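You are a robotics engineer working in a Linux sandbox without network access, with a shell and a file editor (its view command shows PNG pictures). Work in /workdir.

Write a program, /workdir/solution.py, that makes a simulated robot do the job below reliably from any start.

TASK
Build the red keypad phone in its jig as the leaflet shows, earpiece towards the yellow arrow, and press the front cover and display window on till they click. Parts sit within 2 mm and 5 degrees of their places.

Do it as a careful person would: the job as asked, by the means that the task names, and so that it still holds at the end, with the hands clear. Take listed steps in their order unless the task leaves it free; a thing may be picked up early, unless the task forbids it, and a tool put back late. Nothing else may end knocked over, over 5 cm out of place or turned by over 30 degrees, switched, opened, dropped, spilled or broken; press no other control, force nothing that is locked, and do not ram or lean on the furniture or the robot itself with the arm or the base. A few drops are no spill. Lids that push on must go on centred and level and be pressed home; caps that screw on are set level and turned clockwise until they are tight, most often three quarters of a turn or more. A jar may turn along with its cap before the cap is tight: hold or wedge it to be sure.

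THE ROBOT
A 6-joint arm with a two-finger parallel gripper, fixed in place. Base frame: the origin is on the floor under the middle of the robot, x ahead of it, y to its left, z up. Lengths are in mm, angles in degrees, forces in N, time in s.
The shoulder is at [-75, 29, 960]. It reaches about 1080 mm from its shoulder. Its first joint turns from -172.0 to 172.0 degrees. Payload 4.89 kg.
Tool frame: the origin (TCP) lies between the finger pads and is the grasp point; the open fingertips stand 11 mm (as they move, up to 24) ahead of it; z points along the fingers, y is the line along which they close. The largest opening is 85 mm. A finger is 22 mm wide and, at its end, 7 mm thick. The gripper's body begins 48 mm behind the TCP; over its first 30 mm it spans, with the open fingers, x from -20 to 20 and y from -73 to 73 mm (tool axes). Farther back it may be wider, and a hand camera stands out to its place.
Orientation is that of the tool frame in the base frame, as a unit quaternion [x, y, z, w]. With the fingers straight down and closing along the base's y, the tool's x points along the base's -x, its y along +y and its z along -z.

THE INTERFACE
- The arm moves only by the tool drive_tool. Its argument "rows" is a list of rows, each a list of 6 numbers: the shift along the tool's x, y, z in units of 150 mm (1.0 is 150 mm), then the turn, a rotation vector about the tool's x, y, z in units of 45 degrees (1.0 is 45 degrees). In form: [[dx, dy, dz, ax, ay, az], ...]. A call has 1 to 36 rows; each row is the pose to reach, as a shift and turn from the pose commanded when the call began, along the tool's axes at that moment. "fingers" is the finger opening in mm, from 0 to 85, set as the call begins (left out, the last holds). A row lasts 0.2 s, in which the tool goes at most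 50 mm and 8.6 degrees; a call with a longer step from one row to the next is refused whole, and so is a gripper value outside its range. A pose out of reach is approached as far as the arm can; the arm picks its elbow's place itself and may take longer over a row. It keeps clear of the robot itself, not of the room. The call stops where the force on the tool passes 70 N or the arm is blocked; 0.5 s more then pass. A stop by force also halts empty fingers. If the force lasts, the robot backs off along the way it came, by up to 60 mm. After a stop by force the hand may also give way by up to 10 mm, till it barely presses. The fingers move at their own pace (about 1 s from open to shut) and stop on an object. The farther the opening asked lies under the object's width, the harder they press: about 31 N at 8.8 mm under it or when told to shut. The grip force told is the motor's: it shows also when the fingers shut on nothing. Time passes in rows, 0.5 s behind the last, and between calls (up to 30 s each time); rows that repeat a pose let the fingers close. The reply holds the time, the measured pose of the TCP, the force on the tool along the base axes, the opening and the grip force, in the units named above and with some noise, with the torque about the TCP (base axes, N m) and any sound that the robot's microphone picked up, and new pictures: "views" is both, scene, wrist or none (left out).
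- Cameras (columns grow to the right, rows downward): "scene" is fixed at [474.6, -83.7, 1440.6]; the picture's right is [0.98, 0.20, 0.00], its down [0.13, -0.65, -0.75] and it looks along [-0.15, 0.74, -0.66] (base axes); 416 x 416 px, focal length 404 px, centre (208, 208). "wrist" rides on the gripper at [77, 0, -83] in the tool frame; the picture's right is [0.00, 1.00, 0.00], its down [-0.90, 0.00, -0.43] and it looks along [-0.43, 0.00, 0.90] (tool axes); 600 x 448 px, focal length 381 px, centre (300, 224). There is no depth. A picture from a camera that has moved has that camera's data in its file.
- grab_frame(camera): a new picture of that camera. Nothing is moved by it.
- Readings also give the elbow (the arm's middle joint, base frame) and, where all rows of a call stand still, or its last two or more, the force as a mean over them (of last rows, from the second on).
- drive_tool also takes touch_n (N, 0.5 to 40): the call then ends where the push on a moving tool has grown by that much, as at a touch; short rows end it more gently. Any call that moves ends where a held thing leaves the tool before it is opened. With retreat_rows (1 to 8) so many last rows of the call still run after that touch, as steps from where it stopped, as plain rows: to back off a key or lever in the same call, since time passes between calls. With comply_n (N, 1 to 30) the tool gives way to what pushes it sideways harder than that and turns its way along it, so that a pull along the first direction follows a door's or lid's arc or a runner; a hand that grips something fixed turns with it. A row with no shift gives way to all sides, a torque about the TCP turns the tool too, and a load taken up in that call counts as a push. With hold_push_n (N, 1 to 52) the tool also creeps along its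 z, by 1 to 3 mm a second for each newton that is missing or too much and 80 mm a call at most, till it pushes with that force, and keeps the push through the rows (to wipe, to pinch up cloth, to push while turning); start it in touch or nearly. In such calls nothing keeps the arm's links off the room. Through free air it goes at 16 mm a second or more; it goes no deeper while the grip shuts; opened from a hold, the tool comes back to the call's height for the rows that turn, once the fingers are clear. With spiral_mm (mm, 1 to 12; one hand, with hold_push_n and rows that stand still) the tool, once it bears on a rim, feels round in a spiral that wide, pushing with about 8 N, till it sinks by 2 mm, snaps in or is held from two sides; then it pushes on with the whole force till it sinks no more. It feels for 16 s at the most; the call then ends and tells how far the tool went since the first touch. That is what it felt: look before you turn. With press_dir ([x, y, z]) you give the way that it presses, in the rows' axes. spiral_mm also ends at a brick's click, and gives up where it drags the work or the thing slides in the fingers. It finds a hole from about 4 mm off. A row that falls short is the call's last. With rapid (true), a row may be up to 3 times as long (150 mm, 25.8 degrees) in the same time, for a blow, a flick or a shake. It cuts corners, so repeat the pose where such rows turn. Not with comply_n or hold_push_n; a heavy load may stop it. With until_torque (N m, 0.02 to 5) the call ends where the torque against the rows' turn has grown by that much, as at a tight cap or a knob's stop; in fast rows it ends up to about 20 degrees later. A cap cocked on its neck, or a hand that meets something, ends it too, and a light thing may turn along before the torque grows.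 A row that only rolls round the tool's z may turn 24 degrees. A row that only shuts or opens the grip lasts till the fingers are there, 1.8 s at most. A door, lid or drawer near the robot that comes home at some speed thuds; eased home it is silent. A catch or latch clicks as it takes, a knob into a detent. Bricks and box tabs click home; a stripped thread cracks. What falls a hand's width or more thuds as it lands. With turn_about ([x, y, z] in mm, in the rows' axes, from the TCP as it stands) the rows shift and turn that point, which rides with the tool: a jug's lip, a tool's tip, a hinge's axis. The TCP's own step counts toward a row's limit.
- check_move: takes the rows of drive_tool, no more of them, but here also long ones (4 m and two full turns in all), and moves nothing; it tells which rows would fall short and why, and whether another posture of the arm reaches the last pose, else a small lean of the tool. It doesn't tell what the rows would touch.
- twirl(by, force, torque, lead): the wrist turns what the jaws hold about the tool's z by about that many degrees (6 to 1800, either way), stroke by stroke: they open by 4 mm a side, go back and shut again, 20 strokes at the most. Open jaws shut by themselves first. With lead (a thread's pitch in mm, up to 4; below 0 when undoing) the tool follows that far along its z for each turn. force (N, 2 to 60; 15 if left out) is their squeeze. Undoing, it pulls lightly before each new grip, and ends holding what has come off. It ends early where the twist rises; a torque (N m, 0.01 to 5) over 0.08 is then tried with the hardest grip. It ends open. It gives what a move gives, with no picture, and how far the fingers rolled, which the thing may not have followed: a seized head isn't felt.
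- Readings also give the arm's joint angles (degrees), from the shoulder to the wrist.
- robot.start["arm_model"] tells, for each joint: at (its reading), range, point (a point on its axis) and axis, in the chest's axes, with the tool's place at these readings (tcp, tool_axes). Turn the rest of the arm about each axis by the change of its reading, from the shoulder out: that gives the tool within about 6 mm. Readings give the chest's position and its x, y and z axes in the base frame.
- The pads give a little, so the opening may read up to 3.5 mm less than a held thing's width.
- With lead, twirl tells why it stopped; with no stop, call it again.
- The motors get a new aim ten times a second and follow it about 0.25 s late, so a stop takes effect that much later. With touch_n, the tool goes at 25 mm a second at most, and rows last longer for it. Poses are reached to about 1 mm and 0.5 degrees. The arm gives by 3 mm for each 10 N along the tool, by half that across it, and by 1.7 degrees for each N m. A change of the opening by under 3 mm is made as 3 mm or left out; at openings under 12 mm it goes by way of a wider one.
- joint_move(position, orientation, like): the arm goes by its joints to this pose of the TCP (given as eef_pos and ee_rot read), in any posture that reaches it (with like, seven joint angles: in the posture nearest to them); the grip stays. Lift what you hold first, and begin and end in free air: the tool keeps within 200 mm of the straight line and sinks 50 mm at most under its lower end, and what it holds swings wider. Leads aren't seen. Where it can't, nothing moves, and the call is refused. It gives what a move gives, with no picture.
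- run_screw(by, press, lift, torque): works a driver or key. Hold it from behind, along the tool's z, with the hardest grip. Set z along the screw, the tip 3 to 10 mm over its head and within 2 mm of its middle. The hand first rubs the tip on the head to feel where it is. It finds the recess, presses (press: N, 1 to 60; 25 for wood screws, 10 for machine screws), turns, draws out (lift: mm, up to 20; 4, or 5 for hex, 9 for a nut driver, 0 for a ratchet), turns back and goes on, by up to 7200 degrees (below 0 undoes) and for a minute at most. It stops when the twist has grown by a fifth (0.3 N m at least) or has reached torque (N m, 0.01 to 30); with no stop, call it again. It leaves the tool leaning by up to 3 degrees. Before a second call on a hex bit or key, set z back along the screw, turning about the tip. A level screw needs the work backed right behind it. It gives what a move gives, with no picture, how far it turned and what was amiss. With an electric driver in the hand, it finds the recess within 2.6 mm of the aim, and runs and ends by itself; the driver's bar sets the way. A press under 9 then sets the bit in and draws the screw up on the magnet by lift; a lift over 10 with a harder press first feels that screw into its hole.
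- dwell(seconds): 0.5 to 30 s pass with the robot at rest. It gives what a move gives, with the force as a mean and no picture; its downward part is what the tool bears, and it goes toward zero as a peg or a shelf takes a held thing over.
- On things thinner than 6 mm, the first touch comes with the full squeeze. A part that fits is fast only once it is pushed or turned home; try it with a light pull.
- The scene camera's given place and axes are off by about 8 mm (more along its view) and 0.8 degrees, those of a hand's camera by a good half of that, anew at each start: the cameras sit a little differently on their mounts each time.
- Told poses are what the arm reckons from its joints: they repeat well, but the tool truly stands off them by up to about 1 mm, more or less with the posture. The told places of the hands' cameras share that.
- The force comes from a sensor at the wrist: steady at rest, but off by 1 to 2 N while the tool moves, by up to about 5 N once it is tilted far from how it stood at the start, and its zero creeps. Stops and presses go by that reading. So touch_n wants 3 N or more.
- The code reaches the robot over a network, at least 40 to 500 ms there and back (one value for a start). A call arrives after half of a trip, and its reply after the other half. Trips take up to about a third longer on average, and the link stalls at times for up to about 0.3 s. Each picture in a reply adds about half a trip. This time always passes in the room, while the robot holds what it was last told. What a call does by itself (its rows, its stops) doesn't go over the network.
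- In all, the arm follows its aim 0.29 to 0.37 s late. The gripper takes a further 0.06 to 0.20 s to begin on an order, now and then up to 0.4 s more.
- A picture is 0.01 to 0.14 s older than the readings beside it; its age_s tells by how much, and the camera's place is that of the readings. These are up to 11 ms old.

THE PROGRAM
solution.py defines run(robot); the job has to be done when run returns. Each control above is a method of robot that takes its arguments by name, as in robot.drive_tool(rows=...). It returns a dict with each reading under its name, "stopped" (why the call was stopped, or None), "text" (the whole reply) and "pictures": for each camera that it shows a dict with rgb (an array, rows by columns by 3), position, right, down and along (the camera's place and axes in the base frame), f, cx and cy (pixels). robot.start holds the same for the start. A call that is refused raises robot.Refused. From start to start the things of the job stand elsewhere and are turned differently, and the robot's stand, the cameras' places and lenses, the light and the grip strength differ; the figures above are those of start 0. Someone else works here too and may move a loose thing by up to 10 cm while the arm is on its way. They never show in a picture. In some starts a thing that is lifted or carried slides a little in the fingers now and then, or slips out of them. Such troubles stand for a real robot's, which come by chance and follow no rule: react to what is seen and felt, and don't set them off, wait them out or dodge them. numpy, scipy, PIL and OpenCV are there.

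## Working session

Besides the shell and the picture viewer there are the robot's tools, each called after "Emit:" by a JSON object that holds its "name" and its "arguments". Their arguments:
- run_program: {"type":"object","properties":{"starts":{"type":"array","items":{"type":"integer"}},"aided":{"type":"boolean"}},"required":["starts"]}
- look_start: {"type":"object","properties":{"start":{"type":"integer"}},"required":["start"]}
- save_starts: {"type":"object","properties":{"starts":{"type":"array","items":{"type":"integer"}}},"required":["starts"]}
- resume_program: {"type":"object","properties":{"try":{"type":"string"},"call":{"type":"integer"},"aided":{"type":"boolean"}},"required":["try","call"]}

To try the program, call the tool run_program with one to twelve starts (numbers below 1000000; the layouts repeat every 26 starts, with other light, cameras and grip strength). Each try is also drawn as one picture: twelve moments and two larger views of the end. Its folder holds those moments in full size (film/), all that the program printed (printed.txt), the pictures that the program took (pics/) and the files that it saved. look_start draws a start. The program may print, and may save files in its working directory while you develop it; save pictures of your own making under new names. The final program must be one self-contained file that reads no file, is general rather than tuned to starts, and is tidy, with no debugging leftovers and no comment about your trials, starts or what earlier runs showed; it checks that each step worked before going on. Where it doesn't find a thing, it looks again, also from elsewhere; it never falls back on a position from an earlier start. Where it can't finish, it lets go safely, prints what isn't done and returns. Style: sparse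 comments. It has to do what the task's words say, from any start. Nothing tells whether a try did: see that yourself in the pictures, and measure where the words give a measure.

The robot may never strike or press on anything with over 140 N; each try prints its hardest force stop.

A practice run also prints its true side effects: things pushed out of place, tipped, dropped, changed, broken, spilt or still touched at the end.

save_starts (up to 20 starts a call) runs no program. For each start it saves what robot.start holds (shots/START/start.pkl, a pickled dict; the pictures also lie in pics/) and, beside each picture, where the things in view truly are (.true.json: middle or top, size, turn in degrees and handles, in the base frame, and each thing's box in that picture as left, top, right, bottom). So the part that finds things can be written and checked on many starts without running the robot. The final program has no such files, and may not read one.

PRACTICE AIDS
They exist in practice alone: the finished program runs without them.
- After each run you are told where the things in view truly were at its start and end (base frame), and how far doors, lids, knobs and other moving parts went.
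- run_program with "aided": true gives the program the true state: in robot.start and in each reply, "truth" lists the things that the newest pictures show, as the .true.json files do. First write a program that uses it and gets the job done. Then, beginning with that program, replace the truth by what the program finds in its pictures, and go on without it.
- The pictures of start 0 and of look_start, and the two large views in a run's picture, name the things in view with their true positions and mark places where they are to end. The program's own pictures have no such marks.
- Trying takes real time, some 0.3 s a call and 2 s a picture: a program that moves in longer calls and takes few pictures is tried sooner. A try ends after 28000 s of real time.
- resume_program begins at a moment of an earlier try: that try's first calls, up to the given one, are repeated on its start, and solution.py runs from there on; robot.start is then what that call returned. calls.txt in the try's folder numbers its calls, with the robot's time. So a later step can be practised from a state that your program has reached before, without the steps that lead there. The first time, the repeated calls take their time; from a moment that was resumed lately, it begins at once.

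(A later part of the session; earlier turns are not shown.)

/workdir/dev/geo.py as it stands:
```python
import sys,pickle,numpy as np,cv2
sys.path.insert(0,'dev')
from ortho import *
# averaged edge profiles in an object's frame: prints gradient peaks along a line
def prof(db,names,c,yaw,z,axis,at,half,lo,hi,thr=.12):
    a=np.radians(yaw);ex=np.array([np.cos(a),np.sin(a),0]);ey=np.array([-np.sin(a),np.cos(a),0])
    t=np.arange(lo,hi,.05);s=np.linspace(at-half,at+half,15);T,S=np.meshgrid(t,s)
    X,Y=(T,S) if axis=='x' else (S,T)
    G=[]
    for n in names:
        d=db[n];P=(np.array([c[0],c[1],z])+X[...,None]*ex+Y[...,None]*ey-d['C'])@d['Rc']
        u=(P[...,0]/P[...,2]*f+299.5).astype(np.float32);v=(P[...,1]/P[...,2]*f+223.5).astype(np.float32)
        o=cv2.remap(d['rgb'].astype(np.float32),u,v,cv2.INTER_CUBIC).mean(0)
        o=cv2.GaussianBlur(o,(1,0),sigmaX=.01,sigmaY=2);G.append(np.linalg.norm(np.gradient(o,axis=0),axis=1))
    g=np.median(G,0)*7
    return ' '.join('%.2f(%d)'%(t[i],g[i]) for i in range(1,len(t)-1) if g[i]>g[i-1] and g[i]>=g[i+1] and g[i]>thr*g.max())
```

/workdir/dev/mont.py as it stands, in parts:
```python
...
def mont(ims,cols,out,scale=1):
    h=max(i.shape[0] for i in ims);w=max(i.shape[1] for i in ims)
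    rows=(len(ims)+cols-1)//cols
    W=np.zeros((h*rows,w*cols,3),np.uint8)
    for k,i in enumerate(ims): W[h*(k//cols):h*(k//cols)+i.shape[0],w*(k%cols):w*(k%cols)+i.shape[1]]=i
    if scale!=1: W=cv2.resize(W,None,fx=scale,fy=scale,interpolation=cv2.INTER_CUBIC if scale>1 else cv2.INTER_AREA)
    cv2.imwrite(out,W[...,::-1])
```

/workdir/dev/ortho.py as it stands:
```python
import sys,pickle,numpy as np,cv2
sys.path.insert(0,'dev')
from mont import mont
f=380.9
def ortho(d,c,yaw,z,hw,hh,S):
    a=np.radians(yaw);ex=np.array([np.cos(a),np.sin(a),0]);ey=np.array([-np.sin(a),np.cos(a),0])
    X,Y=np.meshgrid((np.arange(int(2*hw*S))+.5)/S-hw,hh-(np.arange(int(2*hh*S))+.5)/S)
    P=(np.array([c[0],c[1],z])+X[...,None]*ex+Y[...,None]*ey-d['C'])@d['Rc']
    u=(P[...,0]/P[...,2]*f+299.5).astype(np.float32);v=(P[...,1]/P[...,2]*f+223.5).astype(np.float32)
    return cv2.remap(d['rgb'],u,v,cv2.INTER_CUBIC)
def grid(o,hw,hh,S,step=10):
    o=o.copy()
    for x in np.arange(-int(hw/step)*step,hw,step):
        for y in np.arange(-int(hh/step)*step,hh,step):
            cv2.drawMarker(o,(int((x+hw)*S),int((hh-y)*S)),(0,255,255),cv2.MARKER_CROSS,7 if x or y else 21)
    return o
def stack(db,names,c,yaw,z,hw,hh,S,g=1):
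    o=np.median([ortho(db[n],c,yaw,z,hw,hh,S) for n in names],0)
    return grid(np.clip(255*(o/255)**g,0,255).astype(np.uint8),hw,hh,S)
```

View /workdir/pics/a.png

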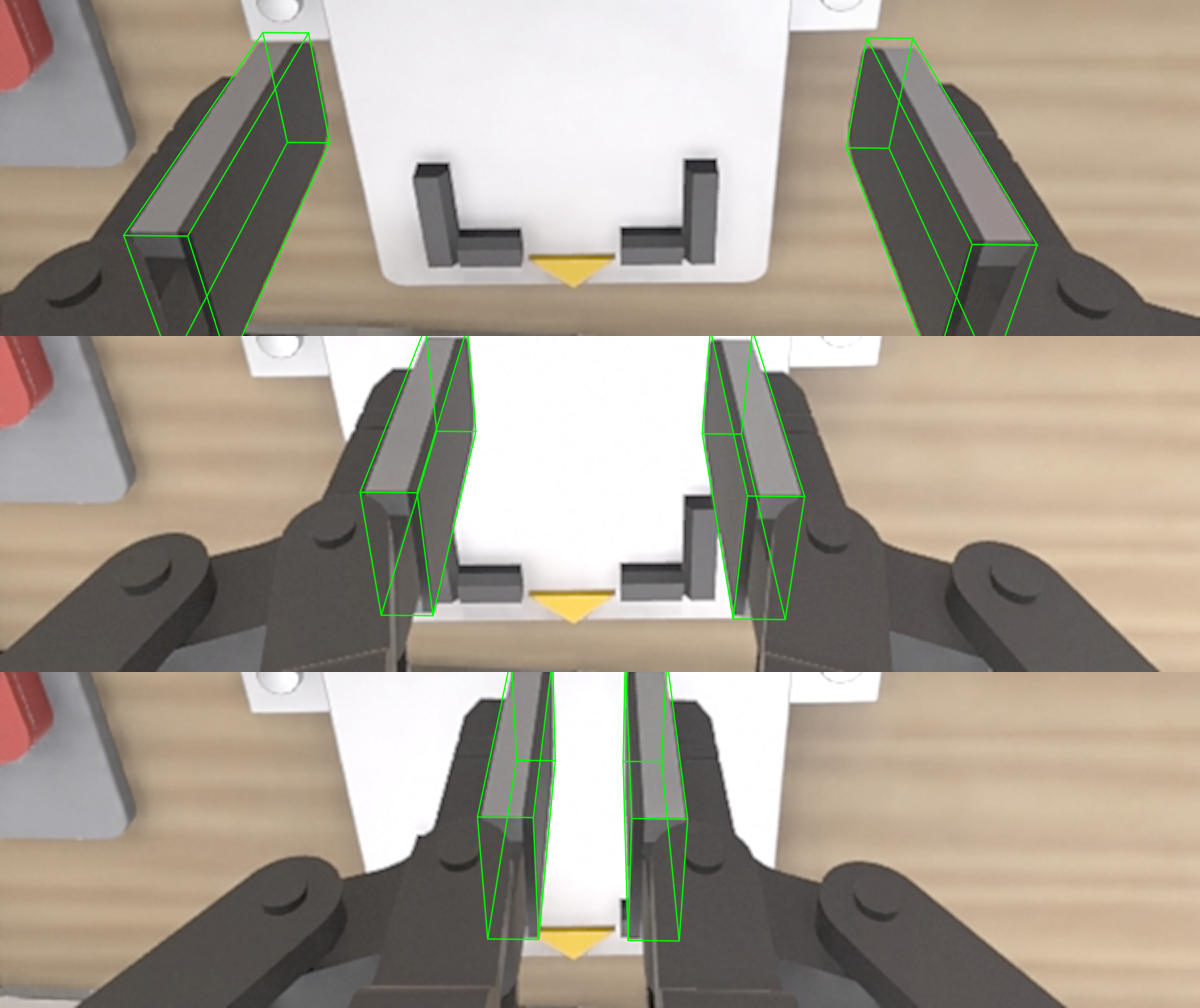

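```bash
cd /workdir; python3 - <<'E'
import sys;sys.path.insert(0,'dev')
from geo import *
db=pickle.load(open('dev/db0.pkl','rb'))
def P(title,names,c,yaw,L):
    print(title)
    for z,ax,at,h,lo,hi in L: print(' ',z,ax,at,prof(db,names,c,yaw,z,ax,at,h,lo,hi,.2))
S=['shell%d'%i for i in range(8)]
P('shell',S,(310,631),173.7,[(752.2,'x',40,4,-30,30),(752.2,'x',-40,4,-30,30),(752.2,'y',0,4,55,66),(752.2,'y',0,4,-66,-55),(748.8,'x',-10,8,-22,22),(748.8,'y',0,6,-58,17),(748.8,'x',-50,3,-12,22),(748.8,'x',30,2,-23,23),(748.8,'y',-9,1,16,44),(748.8,'y',14,2,17,44),(752.3,'x',50,.4,14,22),(752.3,'y',18,.4,46,54),(752.3,'x',-33,.4,18,25),(752.3,'y',22,.4,-38,-29),(752.3,'x',52,.4,-22,-12),(752.3,'y',-17,.4,47,57),(752.3,'y',-17,.4,-57,-47)])
S=['pcb%d'%i for i in range(8)]
P('pcb',S,(241,703),-42.3,[(752.8,'x',52,2,-27,27),(752.8,'x',-52,2,-27,27),(752.8,'y',-17,.4,46,62),(752.8,'y',-17,.4,-62,-47),(755.2,'x',24,8,-25,25),(755.2,'x',-24,8,-25,25),(755.2,'y',6,3,-50,62),(755.2,'x',52.5,2,-12,16),(752.8,'y',0,.5,-46,-2),(752.8,'x',-23,.5,-21,21)])
S=['cover%d'%i for i in range(8)]
P('cover',S,(534,532),-47,[(753,'x',24,8,-30,30),(753,'x',-24,8,-30,30),(753,'y',0,3,-5,66),(753,'y',17,1,-66,5),(753,'x',52,.5,-12,12)])
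S=['mat%d'%i for i in range(6)]
P('mat',S,(619,503),-47,[(758.9,'x',16,1.5,-25,25),(758.9,'y',-17,.5,-25,25),(758.9,'y',17,.5,-25,25),(754,'x',0,8,-25,25),(754,'y',17,1,-25,25)])
P('disp',S,(559,447),-47,[(755.4,'x',0,8,-25,25),(755.4,'y',0,8,-25,25),(755.4,'x',-18,1,-22,22)])
S=['right%d'%i for i in range(8)]
P('spk',S,(634,424),-47,[(756.7,'x',0,.5,-13,13),(756.7,'y',0,.5,-13,13)])
P('mot',S,(598,390),-47,[(756.7,'x',0,2,-8,8),(756.7,'y',0,1,-11,11)])
P('win',S,(681,462),-47,[(754.3,'x',0,8,-24,24),(754.3,'y',0,8,-24,24),(753,'x',0,8,-24,24),(753,'y',0,8,-24,24)])
S=['left%d'%i for i in range(4)]
P('bat',S,(214,782),-42.3,[(756.7,'x',16,2,-22,22),(756.7,'y',-15,1,-30,30),(756.7,'x',23,1,-22,22)])
P('aer',S,(164,727),-42.3,[(756.7,'x',0,2,-16,16),(756.7,'y',2,.4,-9,9)])
P('ear',S,(140,701),-42.3,[(755.2,'x',0,1,-11,11),(755.2,'y',0,3,-8,8)])
ims=[]
for n,c in [('mat5',(619,503)),('mat6',(619,503)),('right5',(681,462)),('right3',(681,462)),('cover6',(534,532)),('pcb6',(241,703))]:
    d=db[n];Q=(np.array([*c,754])-d['C'])@d['Rc'];u,v=(Q[:2]/Q[2]*f+[299.5,223.5]).astype(int)
    im=np.pad(d['rgb'],((100,100),(100,100),(0,0)))[v+20:v+180,u+5:u+195][::-1,::-1];ims.append((255*(im/255)**.7).astype(np.uint8))
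mont(ims,3,'pics/a.png',2.8)
E
```

```text
shell
  752.2 x 40 -26.90(20) -26.60(17) -24.80(48) -24.20(11) -24.10(12) 24.20(11) 24.90(47) 26.90(30) 27.05(29)
  752.2 x -40 -26.95(29) -26.60(28) -24.60(47) -24.10(16) 19.70(11) 24.25(14) 24.95(50) 26.90(31) 27.10(30)
  752.2 y 0 61.40(42) 63.30(22)
  752.2 y 0 -62.25(29) -60.20(59) -56.80(13)
  748.8 x -10 -19.80(33) -19.20(14) -19.05(14) -17.90(13) 17.80(7) 18.00(9) 18.45(10) 18.55(10) 19.20(10) 19.35(12) 19.90(28)
  748.8 y 0 -57.70(49) -55.85(21) -55.25(22) -43.80(13) -43.65(13) -43.05(52) -42.45(12) -41.20(50) -40.65(12) -39.45(14) -39.35(15) -38.90(11) 14.40(25)
  748.8 x -50 -9.75(27) -9.25(15) -9.05(15) -8.75(8) -8.15(10) -8.00(11) 18.35(11) 18.75(7) 19.25(13) 19.45(11) 19.95(33) 20.60(7)
  748.8 x 30 -20.80(23) -20.55(24) -20.05(13) -19.20(6) -18.95(7) 1.30(11) 2.25(16) 2.80(20) 7.25(7) 7.70(20) 8.25(15) 8.35(13) 8.55(11) 9.25(9) 18.85(11) 19.75(10) 20.35(30)
  748.8 y -9 17.00(7) 17.45(30) 17.60(29) 18.10(12) 18.40(11) 19.05(8) 19.40(8) 38.80(7) 39.05(15) 39.25(12) 39.60(17) 40.00(11) 40.50(9) 40.70(10) 41.30(12) 41.75(6)
  748.8 y 14 19.15(7) 19.80(30) 20.55(10) 20.90(6) 36.90(9) 37.15(15) 37.75(25) 37.95(22) 38.75(7) 39.40(24)
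  752.3 x 50 16.15(28) 20.05(41) 20.70(9)
  752.3 y 18 46.60(8) 48.45(37) 52.60(38)
  752.3 x -33 19.20(16) 19.40(14) 19.55(15) 19.70(13) 20.20(50) 24.25(59) 24.80(37)
  752.3 y 22 -35.45(48) -31.30(57)
  752.3 x 52 -19.95(38) -18.45(11) -18.15(15) -15.75(26) -14.10(22) -13.50(8)
  752.3 y -17 49.50(31) 51.20(22) 53.65(24) 54.60(9) 54.80(10) 55.65(40)
  752.3 y -17 -55.00(44) -52.85(10) -50.50(14) -48.80(27)
pcb
  752.8 x 52 -23.95(33) -22.40(7) -21.80(14) -20.95(16) -20.20(15) -18.55(19) -15.85(10) -15.40(10) -15.15(11) -10.10(8) -9.95(9) -8.95(11) -7.40(28) -6.40(39) 10.45(36) 11.75(33) 12.65(11) 23.90(37)
  752.8 x -52 -24.20(31) -20.80(15) -19.65(7) -19.05(25) -15.55(15) -10.55(13) -10.45(13) -9.85(18) -9.00(18) -8.35(11) -8.25(11) -7.60(13) -3.20(13) -2.30(9) -1.85(15) -1.10(7) 1.40(23) 2.00(7) 4.55(19) 6.70(12) 8.20(11) 11.10(6) 14.10(17) 14.20(17) 15.40(33) 16.10(21) 18.15(9) 18.80(7) 19.70(20) 20.85(19) 23.40(31)
  752.8 y -17 46.25(69) 50.10(25) 50.50(16) 53.40(15) 53.80(45) 59.40(27)
  752.8 y -17 -59.40(27) -56.10(54) -54.80(61) -54.70(61) -54.45(64) -53.70(17) -50.70(18) -50.45(17) -48.30(81) -48.10(87) -47.60(55) -47.35(26)
  755.2 x 24 -23.55(14) -20.95(69) -20.20(54) -19.35(19) 19.10(34) 20.05(44) 20.85(70) 23.35(22)
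  755.2 x -24 -23.85(31) -23.05(139) -21.50(46) -20.85(42) 20.40(43) 21.00(41) 22.60(120) 23.55(28)
  755.2 y 6 -47.50(122) -47.35(125) -45.60(52) -45.15(109) -44.45(41) -43.90(87) -2.35(117) -1.30(147) 0.45(156) 1.60(93) 2.35(33) 3.00(41) 3.25(45) 43.60(79) 44.65(38) 44.80(47) 45.30(115) 46.50(37) 58.15(38)
  755.2 x 52.5 -10.45(6) -9.50(17) -8.85(19) -8.45(11) -7.65(21) -7.25(29) -6.40(31) -5.80(6) 9.70(7) 10.25(28) 11.50(26)
  752.8 y 0 -45.70(102) -44.65(105) -42.30(40) -36.35(35) -34.20(33) -28.25(45) -26.10(47) -20.35(36) -20.25(36) -18.05(48) -12.20(43) -10.00(38) -4.15(50) -2.30(121)
  752.8 x -23 -16.05(52) -10.25(50) -3.10(49) -2.95(49) -2.70(11) -2.60(11) 2.70(56) 9.85(57) 15.70(56) 20.75(39)
cover
  753 x 24 -27.20(24) -17.30(37) 17.05(36) 26.90(26)
  753 x -24 -27.15(26) -20.20(32) 19.95(34) 26.95(25)
  753 y 0 -3.25(41) 4.30(25) 40.95(44) 50.65(40) 52.55(40) 61.95(20) 62.15(22)
  753 y 17 -63.70(25) -45.65(36) -45.25(36) -4.00(10) -3.10(46) 4.55(16)
  753 x 52 -7.15(33) 6.70(35)
mat
  758.9 x 16 -20.45(11) -19.80(32) -19.35(15) -8.05(24) -7.85(31) -7.55(30) -7.35(30) -6.75(51) -6.45(42) 5.20(34) 5.50(31) 6.10(27) 6.35(30) 6.50(28) 6.60(28) 6.90(34) 18.00(21) 18.30(21) 18.40(22) 18.80(30)
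  758.9 y -17 -24.20(27) -23.90(12) -22.05(31) -20.85(13) -20.25(13) -20.10(11) -19.65(13) -13.30(26) -13.00(36) -12.05(29) -11.70(20) -5.20(27) -4.75(37) -3.95(29) -3.40(19) -3.05(15) 3.10(38) 3.30(42) 4.30(33) 5.05(21) 11.55(39) 11.65(40) 12.55(48) 19.30(12) 19.65(16)
  758.9 y 17 -24.25(42) -23.90(35) -23.70(13) -23.50(23) -22.00(26) -21.10(12) -21.00(12) -20.60(10) -20.35(9) -20.15(11) -19.85(12) -13.20(39) -12.80(24) -12.15(29) -5.05(37) -4.85(37) -3.95(33) -3.00(12) 3.05(25) 3.50(40) 3.75(25) 4.30(26) 4.50(29) 5.00(15) 11.60(40) 12.60(48) 19.50(23) 19.65(26)
  754 x 0 -21.20(40) -20.25(67) -16.00(27) -15.00(17) -12.45(48) -11.70(16) -8.35(24) -6.25(15) -2.25(68) -1.00(28) 0.15(24) 1.35(65) 1.45(65) 5.30(19) 5.40(19) 5.80(14) 6.95(15) 7.20(19) 11.40(60) 12.65(26) 13.75(24) 15.00(61) 18.75(17) 19.35(48) 20.35(18)
  754 y 17 -23.30(16) -22.80(64) -22.15(29) -20.50(44) -11.40(33) -10.40(24) -2.85(37) -1.90(20) -1.65(21) 5.75(42) 6.80(26) 7.40(14) 14.15(41) 15.25(45) 22.50(26)
disp
  755.4 x 0 -19.20(46) -17.80(90) 17.10(84) 18.50(54)
  755.4 y 0 -20.85(59) -20.35(34) -16.45(36) -15.35(76) 17.80(96) 18.60(41) 19.10(83)
  755.4 x -18 -19.00(30) -12.30(34) 11.75(44) 18.45(49)
spk
  756.7 x 0 -10.30(46) -9.65(87) -8.05(93) 7.20(103) 8.85(89) 9.60(43)
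  756.7 y 0 -10.25(26) -10.00(30) -9.85(32) -9.30(86) -7.60(94) -7.45(90) 7.55(98) 9.30(76) 9.95(25) 10.10(26)
mot
  756.7 x 0 -5.05(21) -4.80(20) -3.00(49) 1.80(60) 3.45(20) 3.90(22)
  756.7 y 0 -8.45(19) -8.30(19) -8.10(18) -5.45(51) 4.20(26) 4.55(67) 7.40(28) 7.50(27) 8.20(25)
win
  754.3 x 0 -19.80(13) -16.50(12) -16.40(12) -16.15(13) -11.25(27) 11.35(22) 16.35(7) 16.55(9) 16.90(9) 20.20(35) 20.70(9)
  754.3 y 0 -22.05(26) -21.75(13) -21.30(40) -17.75(9) -14.50(18) 10.10(21) 15.65(9) 16.10(20) 17.05(15) 17.40(12) 20.65(24)
  753 x 0 -20.00(19) -16.60(8) -16.25(13) -15.95(11) -11.30(27) 11.50(22) 16.80(11) 17.10(10) 20.50(26)
  753 y 0 -21.55(28) -20.95(26) -20.55(21) -14.45(9) -13.85(18) -13.50(13) 10.85(22) 16.90(20) 17.85(12) 18.25(10) 21.40(23) 21.60(17)
bat
  756.7 x 16 -17.65(84) -17.55(85) 18.40(84)
  756.7 y -15 -26.25(37) -26.05(34) 20.45(110) 25.25(49)
  756.7 x 23 -17.85(57) -17.05(97) 4.05(110) 6.45(116) 8.10(107) 10.45(118) 12.05(99) 14.40(110) 17.75(116) 18.15(41) 18.50(65)
aer
  756.7 x 0 -12.80(34) -10.90(38) -9.25(42) -6.90(39) -5.25(40) -2.90(43) -1.20(41) 1.05(40) 2.75(42) 5.10(45) 6.75(46) 9.10(49) 10.75(49) 12.95(42) 14.95(13)
  756.7 y 2 -8.75(14) -7.20(14) -6.45(48) -4.65(45) 3.30(42) 4.75(45)
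ear
  755.2 x 0 -7.70(17) -7.15(17) -5.95(75) 5.95(78) 7.15(25) 7.40(22) 7.70(37) 7.90(32) 8.10(30)
  755.2 y 0 -4.20(63) -3.65(39) -2.20(84) 1.75(77) 3.00(125) 3.65(125)
```

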